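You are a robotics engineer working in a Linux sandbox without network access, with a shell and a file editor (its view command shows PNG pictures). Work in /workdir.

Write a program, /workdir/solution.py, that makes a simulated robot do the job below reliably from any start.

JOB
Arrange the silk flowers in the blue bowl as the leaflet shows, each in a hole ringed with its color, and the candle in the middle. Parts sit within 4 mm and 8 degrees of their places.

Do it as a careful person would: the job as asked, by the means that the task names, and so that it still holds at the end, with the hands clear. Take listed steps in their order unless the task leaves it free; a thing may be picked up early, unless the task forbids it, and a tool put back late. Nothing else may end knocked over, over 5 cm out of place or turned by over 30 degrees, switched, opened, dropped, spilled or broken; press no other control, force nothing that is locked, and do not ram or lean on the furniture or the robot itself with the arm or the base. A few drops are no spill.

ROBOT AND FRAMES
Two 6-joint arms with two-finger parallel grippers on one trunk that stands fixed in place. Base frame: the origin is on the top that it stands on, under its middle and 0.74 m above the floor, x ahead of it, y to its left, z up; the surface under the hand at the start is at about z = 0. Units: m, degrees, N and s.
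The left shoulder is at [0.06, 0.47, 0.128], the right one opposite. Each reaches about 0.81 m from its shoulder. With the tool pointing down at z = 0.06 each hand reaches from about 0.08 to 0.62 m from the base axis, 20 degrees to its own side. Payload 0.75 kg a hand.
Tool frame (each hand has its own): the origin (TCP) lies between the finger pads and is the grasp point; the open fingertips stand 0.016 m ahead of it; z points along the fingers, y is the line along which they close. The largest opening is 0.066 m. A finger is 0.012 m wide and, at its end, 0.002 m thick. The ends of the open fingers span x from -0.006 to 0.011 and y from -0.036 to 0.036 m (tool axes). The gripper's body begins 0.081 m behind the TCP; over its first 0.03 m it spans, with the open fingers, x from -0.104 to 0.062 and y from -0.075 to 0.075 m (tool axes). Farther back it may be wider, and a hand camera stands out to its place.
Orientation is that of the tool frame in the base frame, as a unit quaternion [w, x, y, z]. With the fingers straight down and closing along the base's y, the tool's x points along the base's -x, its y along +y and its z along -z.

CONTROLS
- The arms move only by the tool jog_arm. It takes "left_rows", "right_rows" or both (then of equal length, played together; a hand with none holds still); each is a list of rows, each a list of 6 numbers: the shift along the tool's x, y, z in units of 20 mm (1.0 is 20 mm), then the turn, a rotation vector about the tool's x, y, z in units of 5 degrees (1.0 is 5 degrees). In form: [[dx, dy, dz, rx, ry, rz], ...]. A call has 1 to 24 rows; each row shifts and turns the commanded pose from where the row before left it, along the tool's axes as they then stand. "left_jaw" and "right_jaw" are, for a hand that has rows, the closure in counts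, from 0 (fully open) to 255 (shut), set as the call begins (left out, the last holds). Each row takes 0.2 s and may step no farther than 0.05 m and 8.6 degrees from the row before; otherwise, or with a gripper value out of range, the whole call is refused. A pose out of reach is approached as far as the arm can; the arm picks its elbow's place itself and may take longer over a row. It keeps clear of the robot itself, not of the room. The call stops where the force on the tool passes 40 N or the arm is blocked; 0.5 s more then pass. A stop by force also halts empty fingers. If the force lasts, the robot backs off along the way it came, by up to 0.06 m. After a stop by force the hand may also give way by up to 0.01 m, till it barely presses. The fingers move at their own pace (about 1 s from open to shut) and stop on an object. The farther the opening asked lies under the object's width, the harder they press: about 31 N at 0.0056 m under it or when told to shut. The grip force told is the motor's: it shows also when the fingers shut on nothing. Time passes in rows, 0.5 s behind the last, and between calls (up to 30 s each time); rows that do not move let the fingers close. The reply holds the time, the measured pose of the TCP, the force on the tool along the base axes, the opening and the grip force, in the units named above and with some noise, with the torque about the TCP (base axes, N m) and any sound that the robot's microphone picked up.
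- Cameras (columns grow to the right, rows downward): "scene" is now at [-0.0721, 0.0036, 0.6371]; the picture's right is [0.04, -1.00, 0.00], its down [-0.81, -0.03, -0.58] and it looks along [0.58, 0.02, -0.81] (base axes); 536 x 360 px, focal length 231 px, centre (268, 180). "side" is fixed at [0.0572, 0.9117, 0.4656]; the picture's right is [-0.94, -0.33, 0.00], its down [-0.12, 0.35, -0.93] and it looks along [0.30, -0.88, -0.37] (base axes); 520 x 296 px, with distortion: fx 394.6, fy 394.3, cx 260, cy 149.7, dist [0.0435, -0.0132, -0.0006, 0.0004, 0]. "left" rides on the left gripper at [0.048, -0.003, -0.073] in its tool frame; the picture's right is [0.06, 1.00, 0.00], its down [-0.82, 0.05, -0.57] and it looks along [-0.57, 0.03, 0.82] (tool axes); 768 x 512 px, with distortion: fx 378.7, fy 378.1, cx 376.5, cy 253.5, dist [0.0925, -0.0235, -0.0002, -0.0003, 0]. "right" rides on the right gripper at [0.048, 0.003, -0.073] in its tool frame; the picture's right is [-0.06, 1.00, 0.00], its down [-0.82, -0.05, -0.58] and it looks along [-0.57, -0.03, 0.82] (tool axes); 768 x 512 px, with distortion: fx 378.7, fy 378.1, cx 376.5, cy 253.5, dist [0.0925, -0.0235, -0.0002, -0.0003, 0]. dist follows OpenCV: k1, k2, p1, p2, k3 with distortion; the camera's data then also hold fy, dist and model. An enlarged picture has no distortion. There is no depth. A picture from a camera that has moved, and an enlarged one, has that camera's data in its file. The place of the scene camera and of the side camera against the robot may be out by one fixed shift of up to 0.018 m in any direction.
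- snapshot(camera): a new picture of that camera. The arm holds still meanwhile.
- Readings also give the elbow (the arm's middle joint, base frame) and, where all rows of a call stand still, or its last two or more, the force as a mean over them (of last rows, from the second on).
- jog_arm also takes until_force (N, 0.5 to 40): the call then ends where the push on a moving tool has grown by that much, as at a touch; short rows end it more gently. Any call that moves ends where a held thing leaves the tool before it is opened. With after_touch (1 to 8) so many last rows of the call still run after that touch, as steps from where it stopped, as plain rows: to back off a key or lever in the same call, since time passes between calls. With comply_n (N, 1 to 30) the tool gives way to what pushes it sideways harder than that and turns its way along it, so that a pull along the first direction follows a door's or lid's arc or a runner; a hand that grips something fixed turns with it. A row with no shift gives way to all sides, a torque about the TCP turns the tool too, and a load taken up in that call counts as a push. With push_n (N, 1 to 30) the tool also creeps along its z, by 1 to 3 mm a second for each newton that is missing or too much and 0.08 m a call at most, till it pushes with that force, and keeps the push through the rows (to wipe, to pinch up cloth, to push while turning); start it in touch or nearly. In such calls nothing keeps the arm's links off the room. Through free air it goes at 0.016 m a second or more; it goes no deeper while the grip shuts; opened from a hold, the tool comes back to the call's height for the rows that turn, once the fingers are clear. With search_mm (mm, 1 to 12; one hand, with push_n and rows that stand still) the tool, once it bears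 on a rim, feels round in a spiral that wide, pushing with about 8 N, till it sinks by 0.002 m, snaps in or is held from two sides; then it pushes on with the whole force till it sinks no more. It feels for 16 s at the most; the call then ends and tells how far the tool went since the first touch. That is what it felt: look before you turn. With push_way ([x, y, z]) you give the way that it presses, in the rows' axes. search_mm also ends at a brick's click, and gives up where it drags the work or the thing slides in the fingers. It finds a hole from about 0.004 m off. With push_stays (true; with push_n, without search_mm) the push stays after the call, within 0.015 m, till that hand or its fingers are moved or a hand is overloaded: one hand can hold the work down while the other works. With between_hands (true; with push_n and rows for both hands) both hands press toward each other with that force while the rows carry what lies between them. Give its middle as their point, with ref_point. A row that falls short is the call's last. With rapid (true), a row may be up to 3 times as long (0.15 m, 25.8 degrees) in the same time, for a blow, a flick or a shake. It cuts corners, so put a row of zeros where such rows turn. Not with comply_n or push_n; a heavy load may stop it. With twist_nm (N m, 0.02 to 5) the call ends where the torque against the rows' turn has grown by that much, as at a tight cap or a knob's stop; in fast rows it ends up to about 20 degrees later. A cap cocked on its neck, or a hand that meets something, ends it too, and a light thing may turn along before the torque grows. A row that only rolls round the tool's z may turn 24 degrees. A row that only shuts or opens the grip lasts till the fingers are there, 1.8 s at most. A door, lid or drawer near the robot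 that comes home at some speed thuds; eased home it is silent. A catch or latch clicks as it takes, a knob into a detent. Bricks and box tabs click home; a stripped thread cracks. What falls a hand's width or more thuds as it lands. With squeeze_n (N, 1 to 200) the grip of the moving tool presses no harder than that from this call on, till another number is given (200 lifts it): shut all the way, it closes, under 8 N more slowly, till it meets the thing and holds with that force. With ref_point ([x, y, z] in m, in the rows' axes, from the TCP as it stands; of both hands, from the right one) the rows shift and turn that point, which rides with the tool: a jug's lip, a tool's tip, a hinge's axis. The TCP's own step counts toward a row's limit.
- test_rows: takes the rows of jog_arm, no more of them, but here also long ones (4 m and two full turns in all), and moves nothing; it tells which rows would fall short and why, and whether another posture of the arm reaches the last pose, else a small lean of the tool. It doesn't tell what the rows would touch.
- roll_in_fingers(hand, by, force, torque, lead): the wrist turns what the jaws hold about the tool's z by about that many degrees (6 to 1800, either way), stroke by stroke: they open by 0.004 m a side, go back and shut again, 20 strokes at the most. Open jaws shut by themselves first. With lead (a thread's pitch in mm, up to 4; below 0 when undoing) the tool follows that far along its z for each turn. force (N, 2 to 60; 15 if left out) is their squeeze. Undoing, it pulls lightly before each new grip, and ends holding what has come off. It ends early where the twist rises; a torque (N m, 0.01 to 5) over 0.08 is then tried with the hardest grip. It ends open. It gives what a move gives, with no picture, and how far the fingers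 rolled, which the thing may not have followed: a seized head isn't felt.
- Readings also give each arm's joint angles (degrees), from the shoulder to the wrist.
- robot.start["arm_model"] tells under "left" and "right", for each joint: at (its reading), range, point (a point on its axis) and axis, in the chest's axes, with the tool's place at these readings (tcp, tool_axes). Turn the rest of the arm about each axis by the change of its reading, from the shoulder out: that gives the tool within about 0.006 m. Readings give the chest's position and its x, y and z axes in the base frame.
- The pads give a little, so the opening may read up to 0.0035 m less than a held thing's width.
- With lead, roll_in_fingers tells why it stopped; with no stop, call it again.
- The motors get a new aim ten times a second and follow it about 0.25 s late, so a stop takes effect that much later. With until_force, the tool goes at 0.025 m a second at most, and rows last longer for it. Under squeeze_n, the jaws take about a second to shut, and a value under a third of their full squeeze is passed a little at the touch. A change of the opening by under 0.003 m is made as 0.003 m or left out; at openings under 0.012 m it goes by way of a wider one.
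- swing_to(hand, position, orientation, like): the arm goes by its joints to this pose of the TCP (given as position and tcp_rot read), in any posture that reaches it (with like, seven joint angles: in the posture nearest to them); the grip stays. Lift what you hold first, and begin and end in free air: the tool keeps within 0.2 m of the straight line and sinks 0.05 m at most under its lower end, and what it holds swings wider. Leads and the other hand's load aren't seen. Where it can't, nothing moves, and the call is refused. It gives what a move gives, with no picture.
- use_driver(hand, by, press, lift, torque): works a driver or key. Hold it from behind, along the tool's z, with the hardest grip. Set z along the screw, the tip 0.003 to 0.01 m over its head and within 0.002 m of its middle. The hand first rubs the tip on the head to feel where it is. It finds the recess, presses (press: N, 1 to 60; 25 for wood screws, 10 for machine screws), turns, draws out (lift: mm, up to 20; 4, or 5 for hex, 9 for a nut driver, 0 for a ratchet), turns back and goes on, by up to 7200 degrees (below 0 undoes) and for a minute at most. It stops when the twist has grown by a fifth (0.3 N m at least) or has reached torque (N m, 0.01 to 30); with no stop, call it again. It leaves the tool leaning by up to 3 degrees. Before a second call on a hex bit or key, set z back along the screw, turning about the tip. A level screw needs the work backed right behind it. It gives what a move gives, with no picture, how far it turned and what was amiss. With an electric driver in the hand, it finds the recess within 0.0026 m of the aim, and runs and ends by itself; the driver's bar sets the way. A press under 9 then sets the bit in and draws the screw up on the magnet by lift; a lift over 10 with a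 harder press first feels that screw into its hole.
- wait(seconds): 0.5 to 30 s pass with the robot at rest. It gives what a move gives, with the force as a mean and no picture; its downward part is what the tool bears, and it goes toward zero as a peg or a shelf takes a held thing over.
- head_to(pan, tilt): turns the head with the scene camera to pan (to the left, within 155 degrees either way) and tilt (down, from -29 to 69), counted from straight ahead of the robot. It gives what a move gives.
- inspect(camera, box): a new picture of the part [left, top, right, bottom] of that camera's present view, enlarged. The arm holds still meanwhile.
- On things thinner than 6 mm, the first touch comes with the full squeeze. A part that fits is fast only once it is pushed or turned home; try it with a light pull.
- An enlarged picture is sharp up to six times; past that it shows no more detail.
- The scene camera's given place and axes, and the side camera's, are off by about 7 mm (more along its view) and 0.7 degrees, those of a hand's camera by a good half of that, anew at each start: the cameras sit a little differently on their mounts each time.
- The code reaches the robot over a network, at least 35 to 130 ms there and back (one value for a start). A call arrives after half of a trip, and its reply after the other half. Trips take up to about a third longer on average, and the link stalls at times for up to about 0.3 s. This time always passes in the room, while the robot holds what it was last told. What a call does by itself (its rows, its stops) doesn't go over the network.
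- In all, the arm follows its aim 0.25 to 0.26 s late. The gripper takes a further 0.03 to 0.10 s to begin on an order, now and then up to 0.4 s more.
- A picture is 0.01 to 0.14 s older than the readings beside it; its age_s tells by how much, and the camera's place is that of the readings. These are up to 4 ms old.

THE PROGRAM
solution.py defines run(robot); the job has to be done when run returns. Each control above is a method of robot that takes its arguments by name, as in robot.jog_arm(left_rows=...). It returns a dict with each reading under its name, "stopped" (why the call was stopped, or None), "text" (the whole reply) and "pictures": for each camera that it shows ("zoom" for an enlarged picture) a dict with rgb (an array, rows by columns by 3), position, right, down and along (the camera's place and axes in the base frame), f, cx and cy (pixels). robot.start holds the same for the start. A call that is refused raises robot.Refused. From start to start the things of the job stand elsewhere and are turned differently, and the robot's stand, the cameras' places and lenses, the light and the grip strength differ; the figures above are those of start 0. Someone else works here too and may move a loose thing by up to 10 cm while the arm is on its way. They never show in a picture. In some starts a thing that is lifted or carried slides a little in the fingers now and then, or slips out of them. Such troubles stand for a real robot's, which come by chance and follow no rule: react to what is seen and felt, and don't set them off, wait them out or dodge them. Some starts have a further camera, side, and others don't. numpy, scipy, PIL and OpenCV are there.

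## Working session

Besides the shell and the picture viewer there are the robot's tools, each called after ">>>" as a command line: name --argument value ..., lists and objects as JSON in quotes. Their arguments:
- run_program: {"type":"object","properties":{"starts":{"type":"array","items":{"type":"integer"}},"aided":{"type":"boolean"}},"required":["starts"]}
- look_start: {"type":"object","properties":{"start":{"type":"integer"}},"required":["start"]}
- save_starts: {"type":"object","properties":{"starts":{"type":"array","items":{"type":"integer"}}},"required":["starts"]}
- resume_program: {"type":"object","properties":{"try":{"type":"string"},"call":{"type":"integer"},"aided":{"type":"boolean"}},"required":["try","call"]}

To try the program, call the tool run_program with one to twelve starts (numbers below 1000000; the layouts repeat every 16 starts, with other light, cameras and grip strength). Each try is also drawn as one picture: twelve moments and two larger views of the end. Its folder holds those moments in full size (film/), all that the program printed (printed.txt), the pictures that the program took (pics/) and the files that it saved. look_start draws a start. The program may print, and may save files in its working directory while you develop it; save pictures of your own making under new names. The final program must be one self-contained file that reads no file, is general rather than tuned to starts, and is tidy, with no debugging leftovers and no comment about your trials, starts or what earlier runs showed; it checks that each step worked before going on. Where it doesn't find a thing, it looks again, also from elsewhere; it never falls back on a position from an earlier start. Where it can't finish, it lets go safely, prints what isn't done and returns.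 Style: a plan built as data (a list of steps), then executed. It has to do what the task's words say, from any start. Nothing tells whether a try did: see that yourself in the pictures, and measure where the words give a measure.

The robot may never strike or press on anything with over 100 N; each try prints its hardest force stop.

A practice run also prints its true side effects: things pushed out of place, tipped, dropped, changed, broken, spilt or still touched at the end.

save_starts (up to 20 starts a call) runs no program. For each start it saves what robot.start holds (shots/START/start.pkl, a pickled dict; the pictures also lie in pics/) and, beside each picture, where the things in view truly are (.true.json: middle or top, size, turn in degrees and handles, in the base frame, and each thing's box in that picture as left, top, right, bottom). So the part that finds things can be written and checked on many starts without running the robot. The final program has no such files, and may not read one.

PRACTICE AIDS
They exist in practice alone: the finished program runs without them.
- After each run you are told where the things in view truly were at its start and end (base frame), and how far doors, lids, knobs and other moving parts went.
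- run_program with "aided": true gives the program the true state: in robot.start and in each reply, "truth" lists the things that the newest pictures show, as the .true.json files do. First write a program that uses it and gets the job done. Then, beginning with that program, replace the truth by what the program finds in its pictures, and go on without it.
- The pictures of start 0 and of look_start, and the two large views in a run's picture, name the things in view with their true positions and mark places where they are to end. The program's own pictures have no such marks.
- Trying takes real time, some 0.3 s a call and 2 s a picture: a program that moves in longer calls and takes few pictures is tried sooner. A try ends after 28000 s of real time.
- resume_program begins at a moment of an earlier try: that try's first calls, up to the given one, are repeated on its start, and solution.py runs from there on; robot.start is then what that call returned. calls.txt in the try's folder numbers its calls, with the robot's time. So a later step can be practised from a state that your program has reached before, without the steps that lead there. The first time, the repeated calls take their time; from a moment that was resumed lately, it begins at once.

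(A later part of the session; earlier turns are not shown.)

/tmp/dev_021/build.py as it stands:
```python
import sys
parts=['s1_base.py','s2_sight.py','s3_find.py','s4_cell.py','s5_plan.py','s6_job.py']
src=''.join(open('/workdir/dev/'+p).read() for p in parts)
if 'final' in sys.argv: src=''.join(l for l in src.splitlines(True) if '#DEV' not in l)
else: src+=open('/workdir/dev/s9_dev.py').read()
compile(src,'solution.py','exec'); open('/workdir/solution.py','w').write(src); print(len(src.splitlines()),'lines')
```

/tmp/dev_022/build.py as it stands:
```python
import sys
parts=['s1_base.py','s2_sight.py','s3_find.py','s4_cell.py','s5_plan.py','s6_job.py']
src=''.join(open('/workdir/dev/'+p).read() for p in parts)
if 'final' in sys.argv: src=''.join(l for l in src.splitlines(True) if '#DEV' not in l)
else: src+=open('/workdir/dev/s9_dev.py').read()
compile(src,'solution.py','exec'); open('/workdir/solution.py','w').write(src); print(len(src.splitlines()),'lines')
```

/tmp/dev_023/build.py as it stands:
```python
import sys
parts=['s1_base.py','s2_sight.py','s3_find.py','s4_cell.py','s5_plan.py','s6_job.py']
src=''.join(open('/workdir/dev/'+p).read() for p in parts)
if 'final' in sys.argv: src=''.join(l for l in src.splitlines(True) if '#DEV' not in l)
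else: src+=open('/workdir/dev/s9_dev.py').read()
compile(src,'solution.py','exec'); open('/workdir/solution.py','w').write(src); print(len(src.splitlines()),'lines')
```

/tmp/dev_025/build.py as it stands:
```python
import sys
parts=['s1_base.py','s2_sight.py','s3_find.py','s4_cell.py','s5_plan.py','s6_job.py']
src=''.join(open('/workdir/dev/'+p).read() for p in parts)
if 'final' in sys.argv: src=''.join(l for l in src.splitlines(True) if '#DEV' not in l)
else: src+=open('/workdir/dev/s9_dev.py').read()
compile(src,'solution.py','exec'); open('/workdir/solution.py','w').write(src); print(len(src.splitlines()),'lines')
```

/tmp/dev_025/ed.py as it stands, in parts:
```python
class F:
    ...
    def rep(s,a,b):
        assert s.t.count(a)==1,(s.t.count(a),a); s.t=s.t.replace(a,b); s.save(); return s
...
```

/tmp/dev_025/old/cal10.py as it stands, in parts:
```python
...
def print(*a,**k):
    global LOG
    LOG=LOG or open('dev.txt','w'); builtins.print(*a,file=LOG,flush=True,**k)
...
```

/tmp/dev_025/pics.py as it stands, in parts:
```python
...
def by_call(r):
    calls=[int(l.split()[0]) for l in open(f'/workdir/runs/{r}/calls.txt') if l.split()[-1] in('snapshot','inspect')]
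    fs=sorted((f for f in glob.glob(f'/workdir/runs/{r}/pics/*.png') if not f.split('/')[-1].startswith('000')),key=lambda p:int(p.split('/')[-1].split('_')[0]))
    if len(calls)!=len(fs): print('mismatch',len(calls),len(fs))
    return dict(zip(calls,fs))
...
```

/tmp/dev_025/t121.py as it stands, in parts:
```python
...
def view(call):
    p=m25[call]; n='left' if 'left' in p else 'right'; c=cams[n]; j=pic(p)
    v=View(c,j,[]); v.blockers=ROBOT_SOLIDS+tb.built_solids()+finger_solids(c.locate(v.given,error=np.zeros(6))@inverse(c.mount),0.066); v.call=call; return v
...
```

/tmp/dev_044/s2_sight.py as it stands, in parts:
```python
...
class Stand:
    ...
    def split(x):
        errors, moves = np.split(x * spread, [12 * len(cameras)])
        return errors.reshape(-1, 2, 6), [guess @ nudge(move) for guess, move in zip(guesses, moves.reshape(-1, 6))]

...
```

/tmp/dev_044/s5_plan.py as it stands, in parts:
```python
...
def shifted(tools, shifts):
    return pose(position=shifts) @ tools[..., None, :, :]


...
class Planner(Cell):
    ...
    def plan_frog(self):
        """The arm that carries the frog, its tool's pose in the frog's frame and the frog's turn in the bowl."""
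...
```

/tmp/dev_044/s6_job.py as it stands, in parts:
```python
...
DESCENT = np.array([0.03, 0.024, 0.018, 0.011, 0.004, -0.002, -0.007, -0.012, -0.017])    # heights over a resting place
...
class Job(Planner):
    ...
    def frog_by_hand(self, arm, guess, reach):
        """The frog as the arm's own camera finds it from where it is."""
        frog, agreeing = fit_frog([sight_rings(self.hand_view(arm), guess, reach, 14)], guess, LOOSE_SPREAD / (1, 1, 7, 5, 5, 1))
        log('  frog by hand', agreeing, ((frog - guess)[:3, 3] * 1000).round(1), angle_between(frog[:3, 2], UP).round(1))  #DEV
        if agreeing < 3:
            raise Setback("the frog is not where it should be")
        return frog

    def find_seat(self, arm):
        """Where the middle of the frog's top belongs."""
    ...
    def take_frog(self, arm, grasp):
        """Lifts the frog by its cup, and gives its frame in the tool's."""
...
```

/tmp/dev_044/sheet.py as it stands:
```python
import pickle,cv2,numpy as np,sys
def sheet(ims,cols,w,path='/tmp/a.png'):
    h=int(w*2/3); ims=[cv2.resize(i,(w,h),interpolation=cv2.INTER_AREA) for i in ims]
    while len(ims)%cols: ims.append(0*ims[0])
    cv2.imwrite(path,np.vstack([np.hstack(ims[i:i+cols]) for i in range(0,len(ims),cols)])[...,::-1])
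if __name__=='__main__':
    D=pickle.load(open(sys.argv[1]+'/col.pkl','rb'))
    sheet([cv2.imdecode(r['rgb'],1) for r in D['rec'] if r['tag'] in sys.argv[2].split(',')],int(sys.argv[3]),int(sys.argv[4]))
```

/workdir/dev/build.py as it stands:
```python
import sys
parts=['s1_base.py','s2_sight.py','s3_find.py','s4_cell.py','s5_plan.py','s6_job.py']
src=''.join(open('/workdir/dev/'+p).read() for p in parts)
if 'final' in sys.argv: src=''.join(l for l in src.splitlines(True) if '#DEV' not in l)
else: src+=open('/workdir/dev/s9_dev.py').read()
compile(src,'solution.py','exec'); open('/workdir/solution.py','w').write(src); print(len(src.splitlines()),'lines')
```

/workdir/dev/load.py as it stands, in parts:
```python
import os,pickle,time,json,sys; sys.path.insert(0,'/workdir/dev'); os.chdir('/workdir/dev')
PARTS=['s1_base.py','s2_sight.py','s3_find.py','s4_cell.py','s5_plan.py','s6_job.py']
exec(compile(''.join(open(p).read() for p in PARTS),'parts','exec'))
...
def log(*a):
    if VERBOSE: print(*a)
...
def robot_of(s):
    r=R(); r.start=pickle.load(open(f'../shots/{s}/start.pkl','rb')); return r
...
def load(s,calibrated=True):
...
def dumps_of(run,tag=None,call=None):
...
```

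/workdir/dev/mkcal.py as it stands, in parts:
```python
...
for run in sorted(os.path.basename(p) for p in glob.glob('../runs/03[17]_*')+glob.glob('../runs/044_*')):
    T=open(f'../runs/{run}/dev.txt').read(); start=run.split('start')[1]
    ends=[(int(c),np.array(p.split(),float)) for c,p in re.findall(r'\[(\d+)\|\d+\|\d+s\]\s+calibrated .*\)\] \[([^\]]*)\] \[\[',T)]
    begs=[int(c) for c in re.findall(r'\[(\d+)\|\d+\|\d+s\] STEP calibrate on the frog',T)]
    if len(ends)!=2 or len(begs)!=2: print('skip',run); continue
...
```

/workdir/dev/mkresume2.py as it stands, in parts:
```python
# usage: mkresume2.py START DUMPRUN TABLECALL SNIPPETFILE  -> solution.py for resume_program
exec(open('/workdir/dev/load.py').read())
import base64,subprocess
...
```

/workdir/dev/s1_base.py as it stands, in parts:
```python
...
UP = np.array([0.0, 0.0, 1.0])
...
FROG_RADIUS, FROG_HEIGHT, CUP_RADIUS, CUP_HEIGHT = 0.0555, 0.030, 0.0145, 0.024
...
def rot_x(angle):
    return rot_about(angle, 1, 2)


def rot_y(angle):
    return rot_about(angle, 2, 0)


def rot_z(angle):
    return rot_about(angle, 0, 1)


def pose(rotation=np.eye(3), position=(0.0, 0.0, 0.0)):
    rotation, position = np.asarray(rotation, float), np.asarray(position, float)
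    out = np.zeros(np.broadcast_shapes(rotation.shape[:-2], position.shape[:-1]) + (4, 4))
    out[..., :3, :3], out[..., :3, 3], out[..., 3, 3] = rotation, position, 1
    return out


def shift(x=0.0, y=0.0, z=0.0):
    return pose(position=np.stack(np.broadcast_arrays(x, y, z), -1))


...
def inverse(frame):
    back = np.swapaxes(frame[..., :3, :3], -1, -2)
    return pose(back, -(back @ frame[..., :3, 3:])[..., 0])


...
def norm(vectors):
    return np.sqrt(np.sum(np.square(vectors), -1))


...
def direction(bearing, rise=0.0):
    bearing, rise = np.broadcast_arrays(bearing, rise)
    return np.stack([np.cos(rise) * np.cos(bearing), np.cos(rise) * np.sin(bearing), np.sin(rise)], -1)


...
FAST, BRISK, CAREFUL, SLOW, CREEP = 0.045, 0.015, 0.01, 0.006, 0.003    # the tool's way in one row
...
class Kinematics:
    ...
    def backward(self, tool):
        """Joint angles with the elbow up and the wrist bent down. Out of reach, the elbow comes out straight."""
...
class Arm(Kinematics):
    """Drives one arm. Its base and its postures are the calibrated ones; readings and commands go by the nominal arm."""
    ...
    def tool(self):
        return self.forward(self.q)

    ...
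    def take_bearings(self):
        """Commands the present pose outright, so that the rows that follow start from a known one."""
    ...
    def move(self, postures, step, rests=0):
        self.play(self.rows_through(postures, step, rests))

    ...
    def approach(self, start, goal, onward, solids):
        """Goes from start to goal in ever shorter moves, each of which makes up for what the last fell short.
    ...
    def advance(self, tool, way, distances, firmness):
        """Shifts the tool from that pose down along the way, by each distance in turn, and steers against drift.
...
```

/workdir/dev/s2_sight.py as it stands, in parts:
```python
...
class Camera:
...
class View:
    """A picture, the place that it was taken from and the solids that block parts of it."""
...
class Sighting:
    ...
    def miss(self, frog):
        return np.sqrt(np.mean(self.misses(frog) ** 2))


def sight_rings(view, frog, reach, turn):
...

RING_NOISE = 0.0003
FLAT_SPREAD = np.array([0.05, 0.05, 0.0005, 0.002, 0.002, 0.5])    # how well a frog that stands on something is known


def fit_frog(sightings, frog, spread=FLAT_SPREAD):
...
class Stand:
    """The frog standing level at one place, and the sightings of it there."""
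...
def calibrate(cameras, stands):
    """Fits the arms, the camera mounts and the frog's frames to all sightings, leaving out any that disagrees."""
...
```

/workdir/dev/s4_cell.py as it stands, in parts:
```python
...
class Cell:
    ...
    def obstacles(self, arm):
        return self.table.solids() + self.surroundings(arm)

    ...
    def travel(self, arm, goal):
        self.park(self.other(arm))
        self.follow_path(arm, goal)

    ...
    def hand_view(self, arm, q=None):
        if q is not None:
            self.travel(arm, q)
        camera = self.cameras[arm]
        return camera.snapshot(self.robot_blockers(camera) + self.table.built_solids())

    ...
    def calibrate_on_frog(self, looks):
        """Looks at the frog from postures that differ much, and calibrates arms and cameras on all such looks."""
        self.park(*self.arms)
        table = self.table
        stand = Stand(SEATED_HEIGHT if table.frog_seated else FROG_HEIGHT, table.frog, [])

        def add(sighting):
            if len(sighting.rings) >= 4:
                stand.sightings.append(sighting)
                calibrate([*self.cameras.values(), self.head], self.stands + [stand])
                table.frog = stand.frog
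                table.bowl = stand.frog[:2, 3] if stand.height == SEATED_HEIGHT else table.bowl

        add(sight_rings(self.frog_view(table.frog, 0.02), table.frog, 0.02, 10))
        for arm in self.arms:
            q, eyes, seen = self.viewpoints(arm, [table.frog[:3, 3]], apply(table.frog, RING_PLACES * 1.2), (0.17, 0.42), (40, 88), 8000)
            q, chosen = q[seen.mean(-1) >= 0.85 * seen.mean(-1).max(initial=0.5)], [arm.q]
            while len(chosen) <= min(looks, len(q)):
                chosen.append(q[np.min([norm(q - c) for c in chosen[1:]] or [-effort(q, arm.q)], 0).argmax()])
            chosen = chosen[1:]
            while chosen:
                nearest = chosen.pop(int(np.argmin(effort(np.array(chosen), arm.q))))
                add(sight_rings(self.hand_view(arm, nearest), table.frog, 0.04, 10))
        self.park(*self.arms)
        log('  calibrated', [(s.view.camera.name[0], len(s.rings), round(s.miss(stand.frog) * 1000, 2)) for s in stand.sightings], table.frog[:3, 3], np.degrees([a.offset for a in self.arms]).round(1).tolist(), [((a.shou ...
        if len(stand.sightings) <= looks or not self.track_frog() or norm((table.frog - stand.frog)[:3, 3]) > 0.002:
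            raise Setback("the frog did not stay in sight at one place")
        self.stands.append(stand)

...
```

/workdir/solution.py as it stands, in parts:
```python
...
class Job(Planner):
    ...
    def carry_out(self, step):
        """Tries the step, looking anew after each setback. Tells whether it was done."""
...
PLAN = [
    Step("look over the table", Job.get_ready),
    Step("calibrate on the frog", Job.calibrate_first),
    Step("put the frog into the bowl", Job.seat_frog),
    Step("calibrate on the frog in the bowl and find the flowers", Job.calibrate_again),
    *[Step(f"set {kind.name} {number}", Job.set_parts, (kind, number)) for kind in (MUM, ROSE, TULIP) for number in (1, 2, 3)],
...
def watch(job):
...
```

```bash
cd /workdir/dev; sed -n 12,28p ../runs/047_start160/dev.txt | cut -c1-100; grep -n "snapshot" ../runs/047_start160/calls.txt | head -14; cat pics.py
```

```text
[15|22|13s]    survey rose mid [ 0.521 -0.257  0.013] axis [-0.47  0.86  0.19] fit [0.75 0.62 0.97] 
[15|22|13s]    survey tulip mid [ 0.247 -0.255  0.011] axis [-0.39  0.92  0.07] fit [0.9  0.9  0.99]
[15|22|13s]    survey tulip mid [ 0.444 -0.309  0.01 ] axis [1.   0.01 0.08] fit [0.83 0.   1.  ] sc
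[15|22|13s]    survey tulip mid [ 0.541 -0.114  0.011] axis [-0.02  1.    0.08] fit [0.97 0.96 0.99]
[15|22|13s]    survey candl mid [0.465 0.522 0.102] axis [-0. -0.  1.] fit [0.89 0.   0.97] score 19
[15|22|13s] STEP calibrate on the frog 0
[16|24|13s]    path left 0.035 1
[18|26|20s]    path left 0.035 1
[20|28|25s]    path left 0.035 1
[23|31|34s]    path left 0.035 1
[25|33|39s]    path left 0.035 1
[28|36|47s]    path left 0.035 1
[30|38|52s]    path left 0.035 1
[32|40|60s]    path right 0.035 1
[34|42|64s]    path right 0.035 1
[36|44|68s]    path right 0.035 1
[38|46|72s]    path right 0.035 1
8:8 12.8 s snapshot
18:18 20.6 s snapshot
20:20 24.9 s snapshot
23:23 34.0 s snapshot
25:25 38.7 s snapshot
28:28 47.5 s snapshot
30:30 51.7 s snapshot
34:34 64.5 s snapshot
36:36 68.4 s snapshot
38:38 71.6 s snapshot
41:41 79.2 s snapshot
43:43 82.9 s snapshot
45:45 84.9 s snapshot
49:49 94.3 s snapshot
import sys,glob,cv2,numpy as np
from sheet import sheet
def by_call(r):
    calls=[int(l.split()[0]) for l in open(f'/workdir/runs/{r}/calls.txt') if l.split()[-1] in('snapshot','inspect')]
    fs=sorted((f for f in glob.glob(f'/workdir/runs/{r}/pics/*.png') if not f.split('/')[-1].startswith('000')),key=lambda p:int(p.split('/')[-1].split('_')[0]))
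    if len(calls)!=len(fs): print('mismatch',len(calls),len(fs))
    return dict(zip(calls,fs))
if __name__=='__main__':
    # pics.py cols width run:call,call run:call   (the last picture up to that call)
    ims=[]
    for a in sys.argv[3:]:
        r,ns=a.split(':'); m=by_call(r)
        for n in ns.split(','):
            c=max(k for k in m if k<=int(n)); f=m[c]
            im=cv2.imread(f)[...,::-1].copy(); cv2.putText(im,f"{r[-7:]} c{c} {f.split('/')[-1][:-4]}",(5,25),0,0.7,(0,255,255),2); ims.append(im)
    sheet(ims,int(sys.argv[1]),int(sys.argv[2]))
```

```bash
cd /workdir/dev; python pics.py 3 620 047_start160:34,36,38,41,43,45
```

```text
(no output)
```

View /tmp/a.png

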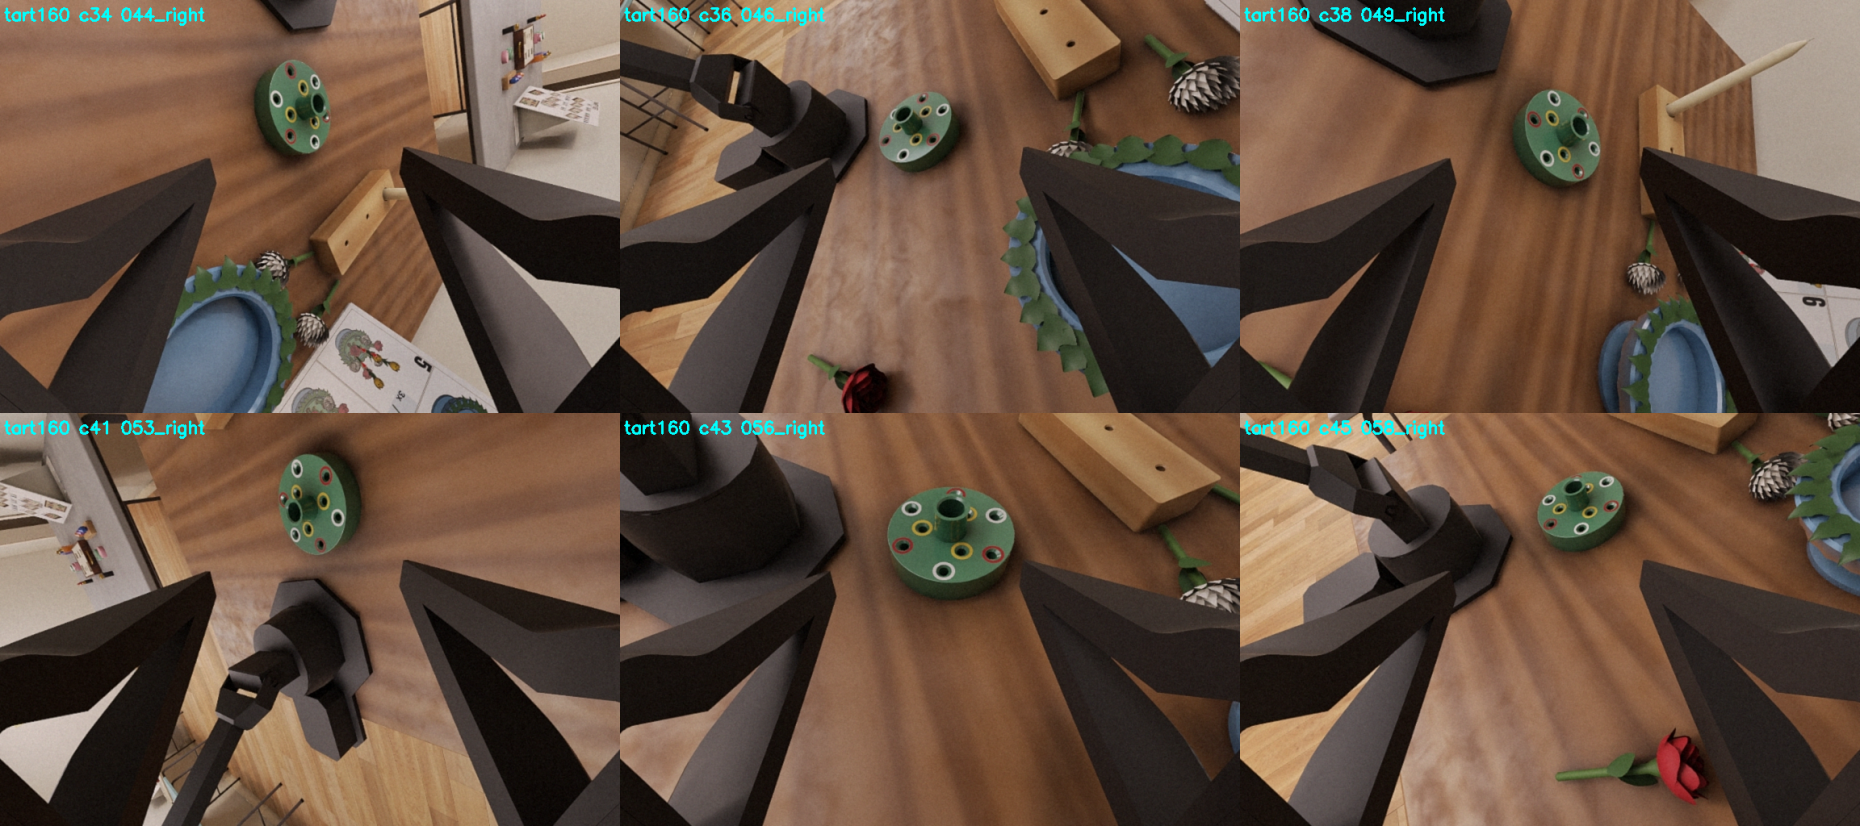

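```bash
cd /workdir/dev; cat > /tmp/e.py <<'E'
from ed import F
f=F('s2_sight.py')
f.rep('''

RING_NOISE = 0.0003
''','''

def search_rings(view, frog):
    """The best sighting of the rings in a view whose camera may point several degrees aside."""
    best = None
    for x, y in sorted(product(np.radians([0, 3, -3, 6, -6, 9, -9]), repeat=2), key=norm):
        aside = copy(view)
        aside.frame = view.frame @ pose(rot_x(x) @ rot_y(y))
        sighting = sight_rings(aside, frog, 0.025, 10)
        if best is None or len(sighting.rings) > len(best.rings):
            best = sighting
        if len(best.rings) >= 7:
            break
    return best


RING_NOISE = 0.0003
''')
F('s4_cell.py').rep("add(sight_rings(self.hand_view(arm, nearest), table.frog, 0.04, 10))","add(search_rings(self.hand_view(arm, nearest), table.frog))")
E
PYTHONPATH=. python /tmp/e.py
cat > tsearch.py <<'E'
exec(open('/workdir/dev/load.py').read())
import re,subprocess
from pics import by_call
for run in sys.argv[1:]:
    T=open(f'../runs/{run}/dev.txt').read(); start=run.split('start')[1]
    ends=[(int(c),np.array(p.split(),float)) for c,p in re.findall(r'\[(\d+)\|\d+\|\d+s\]\s+calibrated .*\)\] \[([^\]]*)\] \[\[',T)]
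    begs=[int(c) for c in re.findall(r'\[(\d+)\|\d+\|\d+s\] STEP calibrate on the frog',T)]
    m=by_call(run); sv=list(dumps_of(run,'survey'))
    for mode in ('old','new'):
        r0=robot_of(start); arms=[Arm(r0,n) for n in ('left','right')]; cams={a.name:Camera(r0,a.name,a) for a in arms}; cams['scene']=Camera(r0,'scene')
        frog=sv[0]['table'].frog; st=Stand(FROG_HEIGHT,frog,[]); out=[]; t=time.time()
        for call in range(begs[0]+1,ends[0][0]+1):
            if call in m:
                p=m[call]; name=p[:-4].split('_')[-1].replace('zoom','scene'); j=json.load(open(p[:-4]+'.json')); j['rgb']=cv2.imread(p)[...,::-1].copy()
                v=View(cams[name],j,[])
                s=sight_rings(v,st.frog,0.02,10) if name=='scene' else sight_rings(v,st.frog,0.04,10) if mode=='old' else search_rings(v,st.frog)
                out.append(f'{name[0]}{len(s.rings)}')
                if len(s.rings)>=4: st.sightings.append(s); calibrate(list(cams.values()),[st])
        print(run,mode,' '.join(out),'kept',len(st.sightings),'max',round(max(s.miss(st.frog) for s in st.sightings)*1000,2),np.degrees(arms[1].offset),round(time.time()-t,1),'s')
E
ls ../shots | tr '\n' ' ' | tail -c 400
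```

```text
1051 1052 1053 1054 1055 1056 1057 1058 1059 1060 1061 1062 1063 1064 1065 1066 1067 1068 1069 1070 1071 1072 1073 1074 1075 1076 1077 1078 1079 1080 1081 1082 1083 1084 1085 1086 1087 1088 1089 1090 1091 1092 1093 1094 1095 1096 1097 1098 1099 11 12 121 124 125 126 127 128 129 13 130 131 132 133 134 135 136 137 138 139 14 140 141 142 143 144 145 146 147 148 15 150 152 153 154 157 2 3 4 5 6 7 8 9 
```

>>> save_starts --starts '[159,160,161,162,163,164,176,192]'

```text
shots/159: start.pkl, pics/000_scene.true.json, pics/000_right.true.json, pics/000_left.true.json, pics/000_side.true.json
shots/160: start.pkl, pics/000_scene.true.json, pics/000_right.true.json, pics/000_left.true.json, pics/000_side.true.json
shots/161: start.pkl, pics/000_scene.true.json, pics/000_right.true.json, pics/000_left.true.json, pics/000_side.true.json
shots/162: start.pkl, pics/000_scene.true.json, pics/000_right.true.json, pics/000_left.true.json, pics/000_side.true.json
shots/163: start.pkl, pics/000_scene.true.json, pics/000_right.true.json, pics/000_left.true.json, pics/000_side.true.json
shots/164: start.pkl, pics/000_scene.true.json, pics/000_right.true.json, pics/000_left.true.json, pics/000_side.true.json
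shots/176: start.pkl, pics/000_scene.true.json, pics/000_right.true.json, pics/000_left.true.json, pics/000_side.true.json
shots/192: start.pkl, pics/000_scene.true.json, pics/000_right.true.json, pics/000_left.true.json, pics/000_side.true.json
```

```bash
cd /workdir/dev; OMP_NUM_THREADS=1 python tsearch.py 047_start160 047_start176 047_start192 044_start144 031_start128 047_start159 047_start161 047_start162 047_start163 047_start164 044_start150 044_start152
```

```text
047_start160 old s8 l9 l2 l5 l8 l7 l8 r0 r0 r0 r0 r0 r1 kept 6 max 0.13 [-0. -0. -0.  0. -0. -0.] 1.7 s
047_start160 new s8 l9 l7 l7 l8 l7 l8 r5 r3 r6 r6 r7 r5 kept 12 max 0.22 [ 0.3 -0.5  0.3  1.2 -4.6  1.9] 17.7 s
047_start176 old s8 l8 l8 l7 l8 l7 l9 r0 r0 r2 r0 r3 r3 kept 7 max 0.16 [-0. -0. -0. -0.  0.  0.] 2.0 s
047_start176 new s8 l8 l8 l7 l8 l7 l9 r6 r6 r7 r7 r7 r7 kept 13 max 0.3 [ 0.6 -0.9  0.5  1.4 -4.8  2.9] 8.7 s
047_start192 old s8 l8 l7 l5 l7 l8 l7 r0 r0 r0 r0 r4 r7 kept 9 max 0.25 [ 0.7 -0.8  1.3  1.  -4.4  2.4] 2.1 s
047_start192 new s8 l8 l7 l6 l7 l8 l7 r5 r6 r7 r6 r7 r6 kept 13 max 0.25 [ 0.4 -0.9  0.8  1.5 -4.7  1.8] 15.6 s
044_start144 old s8 l8 l8 l8 l7 l7 l8 r0 r0 r0 r0 r0 r0 kept 7 max 0.14 [ 0. -0. -0. -0. -0.  0.] 1.7 s
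044_start144 new s8 l8 l8 l8 l7 l7 l8 r5 r7 r7 r6 r6 r7 kept 13 max 0.26 [ 0.5 -1.4  0.4  1.  -4.8  2.7] 10.2 s
031_start128 old s8 l7 l9 l8 l7 l8 l8 r0 r0 r0 r0 r0 r0 kept 7 max 0.24 [-0.  0. -0.  0. -0.  0.] 1.7 s
031_start128 new s8 l7 l9 l8 l7 l8 l8 r5 r7 r7 r7 r6 r7 kept 13 max 0.31 [ 0.7 -1.6  0.4  0.9 -4.9  3.3] 8.9 s
047_start159 old s9 l8 l6 l9 l8 l7 l6 r1 r6 r6 r4 r5 r7 kept 12 max 0.12 [-0.8  0.2 -0.2  3.1 -0.8  1.2] 2.7 s
047_start159 new s9 l8 l6 l9 l8 l7 l6 r5 r7 r6 r4 r5 r7 kept 13 max 0.13 [-0.8  0.3 -0.3  3.1 -0.7  1.3] 18.4 s
047_start161 old s8 l7 l7 l7 l7 l7 l9 r7 r5 r6 r7 r7 r8 kept 13 max 0.15 [-0.2 -0.1  0.2 -0.5  1.  -2.1] 2.5 s
047_start161 new s8 l7 l7 l7 l7 l7 l9 r7 r5 r6 r7 r7 r8 kept 13 max 0.15 [-0.2 -0.1  0.2 -0.5  1.  -2.1] 7.3 s
047_start162 old s8 l8 l7 l7 l6 l8 l7 r5 r6 r8 r7 r8 r7 kept 13 max 0.11 [-0.2 -0.3  0.2  0.2 -1.  -0.5] 2.4 s
047_start162 new s8 l8 l7 l7 l6 l8 l7 r6 r6 r8 r7 r8 r7 kept 13 max 0.13 [-0.2 -0.4  0.2  0.2 -1.  -0.5] 9.9 s
047_start163 old s8 l8 l6 l8 l8 l8 l7 r0 r7 r7 r4 r8 r5 kept 12 max 0.13 [-0.6 -0.2 -0.1  2.3  0.3  1.6] 2.5 s
047_start163 new s8 l8 l7 l8 l8 l8 l7 r3 r7 r7 r6 r8 r5 kept 12 max 0.16 [-0.6 -0.3 -0.1  2.3  0.3  1.6] 11.2 s
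047_start164 old s8 l8 l7 l8 l7 l7 l7 r6 r6 r7 r5 r4 r7 kept 13 max 0.15 [ 0.5  0.3  0.  -2.4  0.6  0.8] 2.8 s
047_start164 new s8 l8 l7 l8 l7 l7 l7 r6 r6 r7 r6 r4 r7 kept 13 max 0.16 [ 0.5  0.4  0.  -2.4  0.6  0.8] 12.2 s
044_start150 old s8 l8 l8 l7 l8 l8 l7 r6 r6 r7 r7 r8 r6 kept 13 max 0.18 [ 0.5  0.1  0.1 -1.  -3.3  1.8] 2.6 s
044_start150 new s8 l8 l8 l7 l8 l8 l7 r7 r6 r7 r7 r8 r6 kept 13 max 0.18 [ 0.5  0.1  0.1 -1.  -3.3  1.8] 7.3 s
044_start152 old s8 l7 l7 l7 l9 l7 l8 r6 r8 r7 r5 r8 r6 kept 13 max 0.11 [ 0.8 -0.  -0.1 -3.1 -1.   1.7] 2.5 s
044_start152 new s8 l7 l7 l7 l9 l7 l8 r6 r8 r7 r5 r8 r6 kept 13 max 0.11 [ 0.8 -0.  -0.1 -3.1 -1.   1.7] 9.8 s
```

```bash
cd /workdir/dev; sed -i 's/if len(best.rings) >= 7:/if len(best.rings) >= 6:/' s2_sight.py; cat > /tmp/snip.py <<'E'
table=job.table
for a in job.arms: a.jaw=0; a.take_bearings()
arm, grasp, turn = job.plan_frog()
seat0 = pose(rot_z(turn), job.find_seat(arm))
held = job.take_frog(arm, grasp)
over = arm.backward(shift(z=0.085) @ seat0 @ inverse(held))
job.travel(arm, over)
for k in range(18):
    off = direction(np.radians(135*k))*(0.0045 if k%9 else 0)
    seat = shift(*off) @ seat0
    def postures(*heights): return arm.backward(shifted(seat @ inverse(held), np.outer(heights, UP)))
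    try:
        for _ in range(4):
            before, held = held, inverse(arm.tool) @ job.frog_by_hand(arm, arm.tool @ held, 0.01)
            if arm.tool[2, 3] < (seat @ inverse(held))[2, 3] + 0.05 and norm((held - before)[:2, 3]) < 0.001: break
            arm.approach(*postures(0.07, 0.036, 0.012), job.obstacles(arm))
        free=arm.force; f0=arm.tool@held
        reached, met = arm.advance(seat @ inverse(held), -UP, -DESCENT, firmness=16)
        g=arm.tool@held
        try: f=job.frog_by_hand(arm, g, 0.01)
        except Setback: f=g*np.nan
        log('EXP', (off[:2]*1000).round(1), 'reached', round(reached*1000), 'tilt0', np.degrees(f0[:2,2]).round(1), 'tilt read', np.degrees(g[:2,2]).round(1), 'tilt seen', np.degrees(f[:2,2]).round(1), 'pos', ((f-seat0)[:3,3]*1000).round(1), 'force', arm.force-free)
        arm.move(postures(0.07), CAREFUL)
    except Setback as e:
        log('EXP', e); 
        if arm.opening<0.01: break
E
python mkresume2.py 192 047_start192 57 /tmp/snip.py; sed -n 55,59p ../runs/047_start192/calls.txt
```

```text
55 85.3 s inspect
56 85.3 s inspect
57 85.4 s inspect
58 93.9 s jog_arm
59 93.9 s snapshotTraceback (most recent call last):
  File "/workdir/dev/mkresume2.py", line 14, in <module>
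    v=[v for v in raw['views'] if v[1]==c.name][0]
      ~~~~~~~~~~~~~~~~~~~~~~~~~~~~~~~~~~~~~~~~~^^^
IndexError: list index out of range
```

>>> resume_program --try "047_start192" --call 57

```text
start 192: the program crashed; ended at 85 s after 0 calls; force stops 0; side effects: none; picture: runs/049_start192/film.png
truly, at the start (base frame, m): footed bowl middle [0.421, 0.144, 0.036], turned -83.0 degrees; flower frog middle [0.254, 0.382, 0.027], turned -116.0 degrees; white silk chrysanthemum middle [0.331, -0.287, 0.016], turned -130.0 degrees; red silk rose middle [0.256, -0.058, 0.013], turned -177.0 degrees; white silk chrysanthemum middle [0.519, 0.317, 0.016], turned -89.0 degrees; red silk rose middle [0.125, 0.104, 0.013], turned -104.0 degrees; white silk chrysanthemum middle [0.424, 0.289, 0.016], turned -112.0 degrees; red silk rose middle [0.504, -0.25, 0.013], turned 39.0 degrees; yellow silk tulip middle [0.521, -0.104, 0.011], turned -178.0 degrees; yellow silk tulip middle [0.418, -0.296, 0.011], turned 93.0 degrees; yellow silk tulip middle [0.234, -0.248, 0.011], turned -156.0 degrees; taper candle middle [0.434, 0.517, 0.102], turned -83.0 degrees; stem holder middle [0.31, -0.13, 0.018], turned -90.0 degrees; stem holder middle [0.42, -0.13, 0.018], turned -90.0 degrees; centerpiece leaflet middle [0.673, 0.18, 0.133], turned -87.0 degrees; stem holder middle [0.442, 0.45, 0.018], turned -83.0 degrees
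truly, at the end (base frame, m): footed bowl middle [0.421, 0.144, 0.036], turned -83.0 degrees; flower frog middle [0.254, 0.382, 0.027], turned -116.0 degrees; white silk chrysanthemum middle [0.331, -0.287, 0.016], turned -130.0 degrees; red silk rose middle [0.256, -0.058, 0.013], turned -177.0 degrees; white silk chrysanthemum middle [0.519, 0.317, 0.016], turned -89.0 degrees; red silk rose middle [0.125, 0.104, 0.013], turned -104.0 degrees; white silk chrysanthemum middle [0.424, 0.289, 0.016], turned -112.0 degrees; red silk rose middle [0.504, -0.25, 0.013], turned 39.0 degrees; yellow silk tulip middle [0.521, -0.104, 0.011], turned -178.0 degrees; yellow silk tulip middle [0.418, -0.296, 0.011], turned 93.0 degrees; yellow silk tulip middle [0.234, -0.248, 0.011], turned -156.0 degrees; taper candle middle [0.434, 0.517, 0.102], turned -83.0 degrees; stem holder middle [0.442, 0.45, 0.018], turned -83.0 degrees
Traceback (most recent call last):
  File "solution.py", line 2196, in run
    job = Job(robot)
  File "solution.py", line 1860, in __init__
    super().__init__(robot)
    ~~~~~~~~~~~~~~~~^^^^^^^
  File "solution.py", line 1270, in __init__
    self.cameras = {arm: Camera(robot, arm.name, arm) for arm in self.arms}
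                         ~~~~~~^^^^^^^^^^^^^^^^^^^^^^
  File "solution.py", line 688, in __init__
    picture = robot.start["pictures"][name]
              ~~~~~~~~~~~~~~~~~~~~~~~^^^^^^
KeyError: 'left'
```

```bash
cd /workdir/dev; cat > mkexp.py <<'E'
import sys,subprocess
subprocess.run(['python','build.py'])
open('../solution.py','a').write('''

def run(robot):
    job=Job(robot); watch(job)
    for step in PLAN[:2]: job.carry_out(step)
'''+''.join('    '+l for l in open(sys.argv[1])))
E
sed -i '/a.jaw=0/d' /tmp/snip.py; python mkexp.py /tmp/snip.py
```

```text
2278 lines
```

>>> run_program --starts '[192,162,145,152]' --aided true

```text
start 192: the program ran to its end; ended at 391 s after 290 calls; force stops 0; side effects: sf frog is still touched; picture: runs/050_start192/film.png
truly, at the start (base frame, m): footed bowl middle [0.421, 0.144, 0.036], turned -83.0 degrees; flower frog middle [0.254, 0.382, 0.027], turned -116.0 degrees; white silk chrysanthemum middle [0.331, -0.287, 0.016], turned -130.0 degrees; red silk rose middle [0.256, -0.058, 0.013], turned -177.0 degrees; white silk chrysanthemum middle [0.519, 0.317, 0.016], turned -89.0 degrees; red silk rose middle [0.125, 0.104, 0.013], turned -104.0 degrees; white silk chrysanthemum middle [0.424, 0.289, 0.016], turned -112.0 degrees; red silk rose middle [0.504, -0.25, 0.013], turned 39.0 degrees; yellow silk tulip middle [0.521, -0.104, 0.011], turned -178.0 degrees; yellow silk tulip middle [0.418, -0.296, 0.011], turned 93.0 degrees; yellow silk tulip middle [0.234, -0.248, 0.011], turned -156.0 degrees; taper candle middle [0.434, 0.517, 0.102], turned -83.0 degrees; stem holder middle [0.31, -0.13, 0.018], turned -90.0 degrees; stem holder middle [0.42, -0.13, 0.018],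 turned -90.0 degrees; centerpiece leaflet middle [0.673, 0.18, 0.133], turned -87.0 degrees; stem holder middle [0.442, 0.45, 0.018], turned -83.0 degrees
truly, at the end (base frame, m): footed bowl middle [0.421, 0.145, 0.036], turned -82.0 degrees; flower frog middle [0.415, 0.153, 0.136], turned -16.0 degrees; white silk chrysanthemum middle [0.331, -0.287, 0.016], turned -130.0 degrees; red silk rose middle [0.256, -0.058, 0.013], turned -177.0 degrees; white silk chrysanthemum middle [0.519, 0.317, 0.016], turned -89.0 degrees; red silk rose middle [0.125, 0.104, 0.013], turned -104.0 degrees; white silk chrysanthemum middle [0.424, 0.289, 0.016], turned -112.0 degrees; red silk rose middle [0.504, -0.25, 0.013], turned 39.0 degrees; yellow silk tulip middle [0.521, -0.104, 0.011], turned -178.0 degrees; yellow silk tulip middle [0.418, -0.296, 0.011], turned 93.0 degrees; yellow silk tulip middle [0.234, -0.248, 0.011], turned -156.0 degrees; taper candle middle [0.434, 0.517, 0.102], turned -83.0 degrees; centerpiece leaflet middle [0.673, 0.18, 0.133], turned -87.0 degrees; stem holder middle [0.42, -0.13, 0.018], turned -90.0 degrees; stem holder middle [0.31, -0.13, 0.018], turned -90.0 degrees; stem holder middle [0.442, 0.45, 0.018], turned -83.0 degrees

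start 162: the program ran to its end; ended at 394 s after 292 calls; force stops 0; side effects: sf frog is still touched; picture: runs/050_start162/film.png
truly, at the start (base frame, m): footed bowl middle [0.348, 0.023, 0.036], turned -9.0 degrees; flower frog middle [0.269, 0.21, 0.027], turned -96.0 degrees; white silk chrysanthemum middle [0.217, -0.339, 0.016], turned -138.0 degrees; red silk rose middle [0.188, -0.124, 0.017], turned -156.0 degrees; white silk chrysanthemum middle [0.516, 0.356, 0.016], turned -97.0 degrees; red silk rose middle [0.303, -0.433, 0.013], turned 136.0 degrees; white silk chrysanthemum middle [0.305, 0.371, 0.016], turned -55.0 degrees; red silk rose middle [0.528, -0.397, 0.013], turned 101.0 degrees; yellow silk tulip middle [0.197, -0.076, 0.011], turned 126.0 degrees; yellow silk tulip middle [0.601, -0.258, 0.01], turned -153.0 degrees; yellow silk tulip middle [0.574, -0.299, 0.011], turned 24.0 degrees; taper candle middle [0.432, 0.398, 0.102], turned -94.0 degrees; stem holder middle [0.29, -0.255, 0.018], turned -85.0 degrees; stem holder middle [0.42, -0.23, 0.018], turned -90.0 degrees; stem holder middle [0.428, 0.33, 0.018], turned -94.0 degrees; centerpiece leaflet middle [0.67, 0.074, 0.133], turned -93.0 degrees
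truly, at the end (base frame, m): footed bowl middle [0.348, 0.026, 0.036], turned -9.0 degrees; flower frog middle [0.345, 0.027, 0.141], turned -120.0 degrees; white silk chrysanthemum middle [0.217, -0.339, 0.016], turned -138.0 degrees; red silk rose middle [0.188, -0.124, 0.017], turned -156.0 degrees; white silk chrysanthemum middle [0.516, 0.356, 0.016], turned -97.0 degrees; red silk rose middle [0.303, -0.433, 0.013], turned 136.0 degrees; white silk chrysanthemum middle [0.305, 0.371, 0.016], turned -55.0 degrees; red silk rose middle [0.528, -0.397, 0.013], turned 101.0 degrees; yellow silk tulip middle [0.197, -0.076, 0.011], turned 126.0 degrees; yellow silk tulip middle [0.601, -0.258, 0.01], turned -153.0 degrees; yellow silk tulip middle [0.574, -0.299, 0.011], turned 24.0 degrees; taper candle middle [0.432, 0.398, 0.102], turned -94.0 degrees; stem holder middle [0.42, -0.23, 0.018], turned -90.0 degrees; stem holder middle [0.29, -0.255, 0.018], turned -85.0 degrees; centerpiece leaflet middle [0.67, 0.074, 0.133], turned -93.0 degrees; stem holder middle [0.428, 0.33, 0.018], turned -94.0 degrees

start 145: the program ran to its end; ended at 382 s after 274 calls; force stops 0; side effects: sf frog is still touched; picture: runs/050_start145/film.png
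truly, at the start (base frame, m): footed bowl middle [0.237, 0.162, 0.036], turned -18.0 degrees; flower frog middle [0.449, 0.133, 0.027], turned -56.0 degrees; white silk chrysanthemum middle [0.262, -0.283, 0.016], turned 180.0 degrees; red silk rose middle [0.114, -0.081, 0.013], turned -22.0 degrees; white silk chrysanthemum middle [0.326, 0.429, 0.016], turned 54.0 degrees; red silk rose middle [0.472, -0.041, 0.013], turned 45.0 degrees; white silk chrysanthemum middle [0.476, 0.279, 0.016], turned -108.0 degrees; red silk rose middle [0.51, -0.19, 0.013], turned -164.0 degrees; yellow silk tulip middle [0.158, 0.023, 0.011], turned -52.0 degrees; yellow silk tulip middle [0.14, -0.177, 0.011], turned -2.0 degrees; yellow silk tulip middle [0.294, -0.358, 0.01], turned -134.0 degrees; taper candle middle [0.418, 0.442, 0.102], turned -89.0 degrees; stem holder middle [0.232, -0.117, 0.018], turned -100.0 degrees; stem holder middle [0.418, 0.374, 0.018], turned -89.0 degrees; stem holder middle [0.407, -0.214, 0.018], turned -84.0 degrees; centerpiece leaflet middle [0.664, 0.026, 0.133], turned -91.0 degrees
truly, at the end (base frame, m): footed bowl middle [0.234, 0.167, 0.036], turned -18.0 degrees; flower frog middle [0.23, 0.169, 0.138], turned 16.0 degrees; white silk chrysanthemum middle [0.262, -0.283, 0.016], turned 180.0 degrees; red silk rose middle [0.114, -0.081, 0.013], turned -22.0 degrees; white silk chrysanthemum middle [0.326, 0.429, 0.016], turned 54.0 degrees; red silk rose middle [0.472, -0.041, 0.013], turned 45.0 degrees; white silk chrysanthemum middle [0.476, 0.279, 0.016], turned -108.0 degrees; red silk rose middle [0.51, -0.19, 0.013], turned -164.0 degrees; yellow silk tulip middle [0.158, 0.023, 0.011], turned -52.0 degrees; yellow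 silk tulip middle [0.14, -0.177, 0.011], turned -2.0 degrees; yellow silk tulip middle [0.294, -0.358, 0.01], turned -134.0 degrees; taper candle middle [0.418, 0.442, 0.102], turned -89.0 degrees; stem holder middle [0.418, 0.374, 0.018], turned -89.0 degrees; stem holder middle [0.232, -0.117, 0.018], turned -100.0 degrees; stem holder middle [0.407, -0.214, 0.018], turned -84.0 degrees

start 152: the program ran to its end; ended at 378 s after 280 calls; force stops 0; side effects: sf frog is still touched; picture: runs/050_start152/film.png
truly, at the start (base frame, m): footed bowl middle [0.227, 0.144, 0.036], turned -101.0 degrees; flower frog middle [0.257, 0.34, 0.027], turned -97.0 degrees; white silk chrysanthemum middle [0.457, -0.363, 0.016], turned 107.0 degrees; red silk rose middle [0.509, -0.102, 0.013], turned -32.0 degrees; white silk chrysanthemum middle [0.449, 0.466, 0.016], turned -137.0 degrees; red silk rose middle [0.167, -0.01, 0.013], turned -102.0 degrees; white silk chrysanthemum middle [0.385, 0.17, 0.016], turned 80.0 degrees; red silk rose middle [0.28, -0.372, 0.014], turned 123.0 degrees; yellow silk tulip middle [0.462, 0.135, 0.011], turned 168.0 degrees; yellow silk tulip middle [0.525, -0.245, 0.011], turned 162.0 degrees; yellow silk tulip middle [0.38, 0.111, 0.011], turned -44.0 degrees; taper candle middle [0.509, 0.446, 0.102], turned -108.0 degrees; stem holder middle [0.311, -0.147, 0.018], turned -90.0 degrees; stem holder middle [0.42, -0.13, 0.018], turned -90.0 degrees; stem holder middle [0.488, 0.381, 0.018], turned -108.0 degrees; centerpiece leaflet middle [0.666, 0.213, 0.133], turned -91.0 degrees
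truly, at the end (base frame, m): footed bowl middle [0.226, 0.149, 0.036], turned -102.0 degrees; flower frog middle [0.223, 0.151, 0.14], turned -120.0 degrees; white silk chrysanthemum middle [0.457, -0.363, 0.016], turned 107.0 degrees; red silk rose middle [0.509, -0.102, 0.013], turned -32.0 degrees; white silk chrysanthemum middle [0.449, 0.466, 0.016], turned -137.0 degrees; red silk rose middle [0.167, -0.01, 0.013], turned -102.0 degrees; white silk chrysanthemum middle [0.385, 0.17, 0.016], turned 80.0 degrees; red silk rose middle [0.28, -0.372, 0.014], turned 123.0 degrees; yellow silk tulip middle [0.462, 0.135, 0.011], turned 168.0 degrees; yellow silk tulip middle [0.525, -0.245, 0.011], turned 162.0 degrees; yellow silk tulip middle [0.38, 0.111, 0.011], turned -44.0 degrees; taper candle middle [0.509, 0.446, 0.102], turned -108.0 degrees; stem holder middle [0.311, -0.147, 0.018], turned -90.0 degrees; stem holder middle [0.42, -0.13, 0.018], turned -90.0 degrees; stem holder middle [0.488, 0.381, 0.018], turned -108.0 degrees; centerpiece leaflet middle [0.666, 0.213, 0.133], turned -91.0 degrees
```

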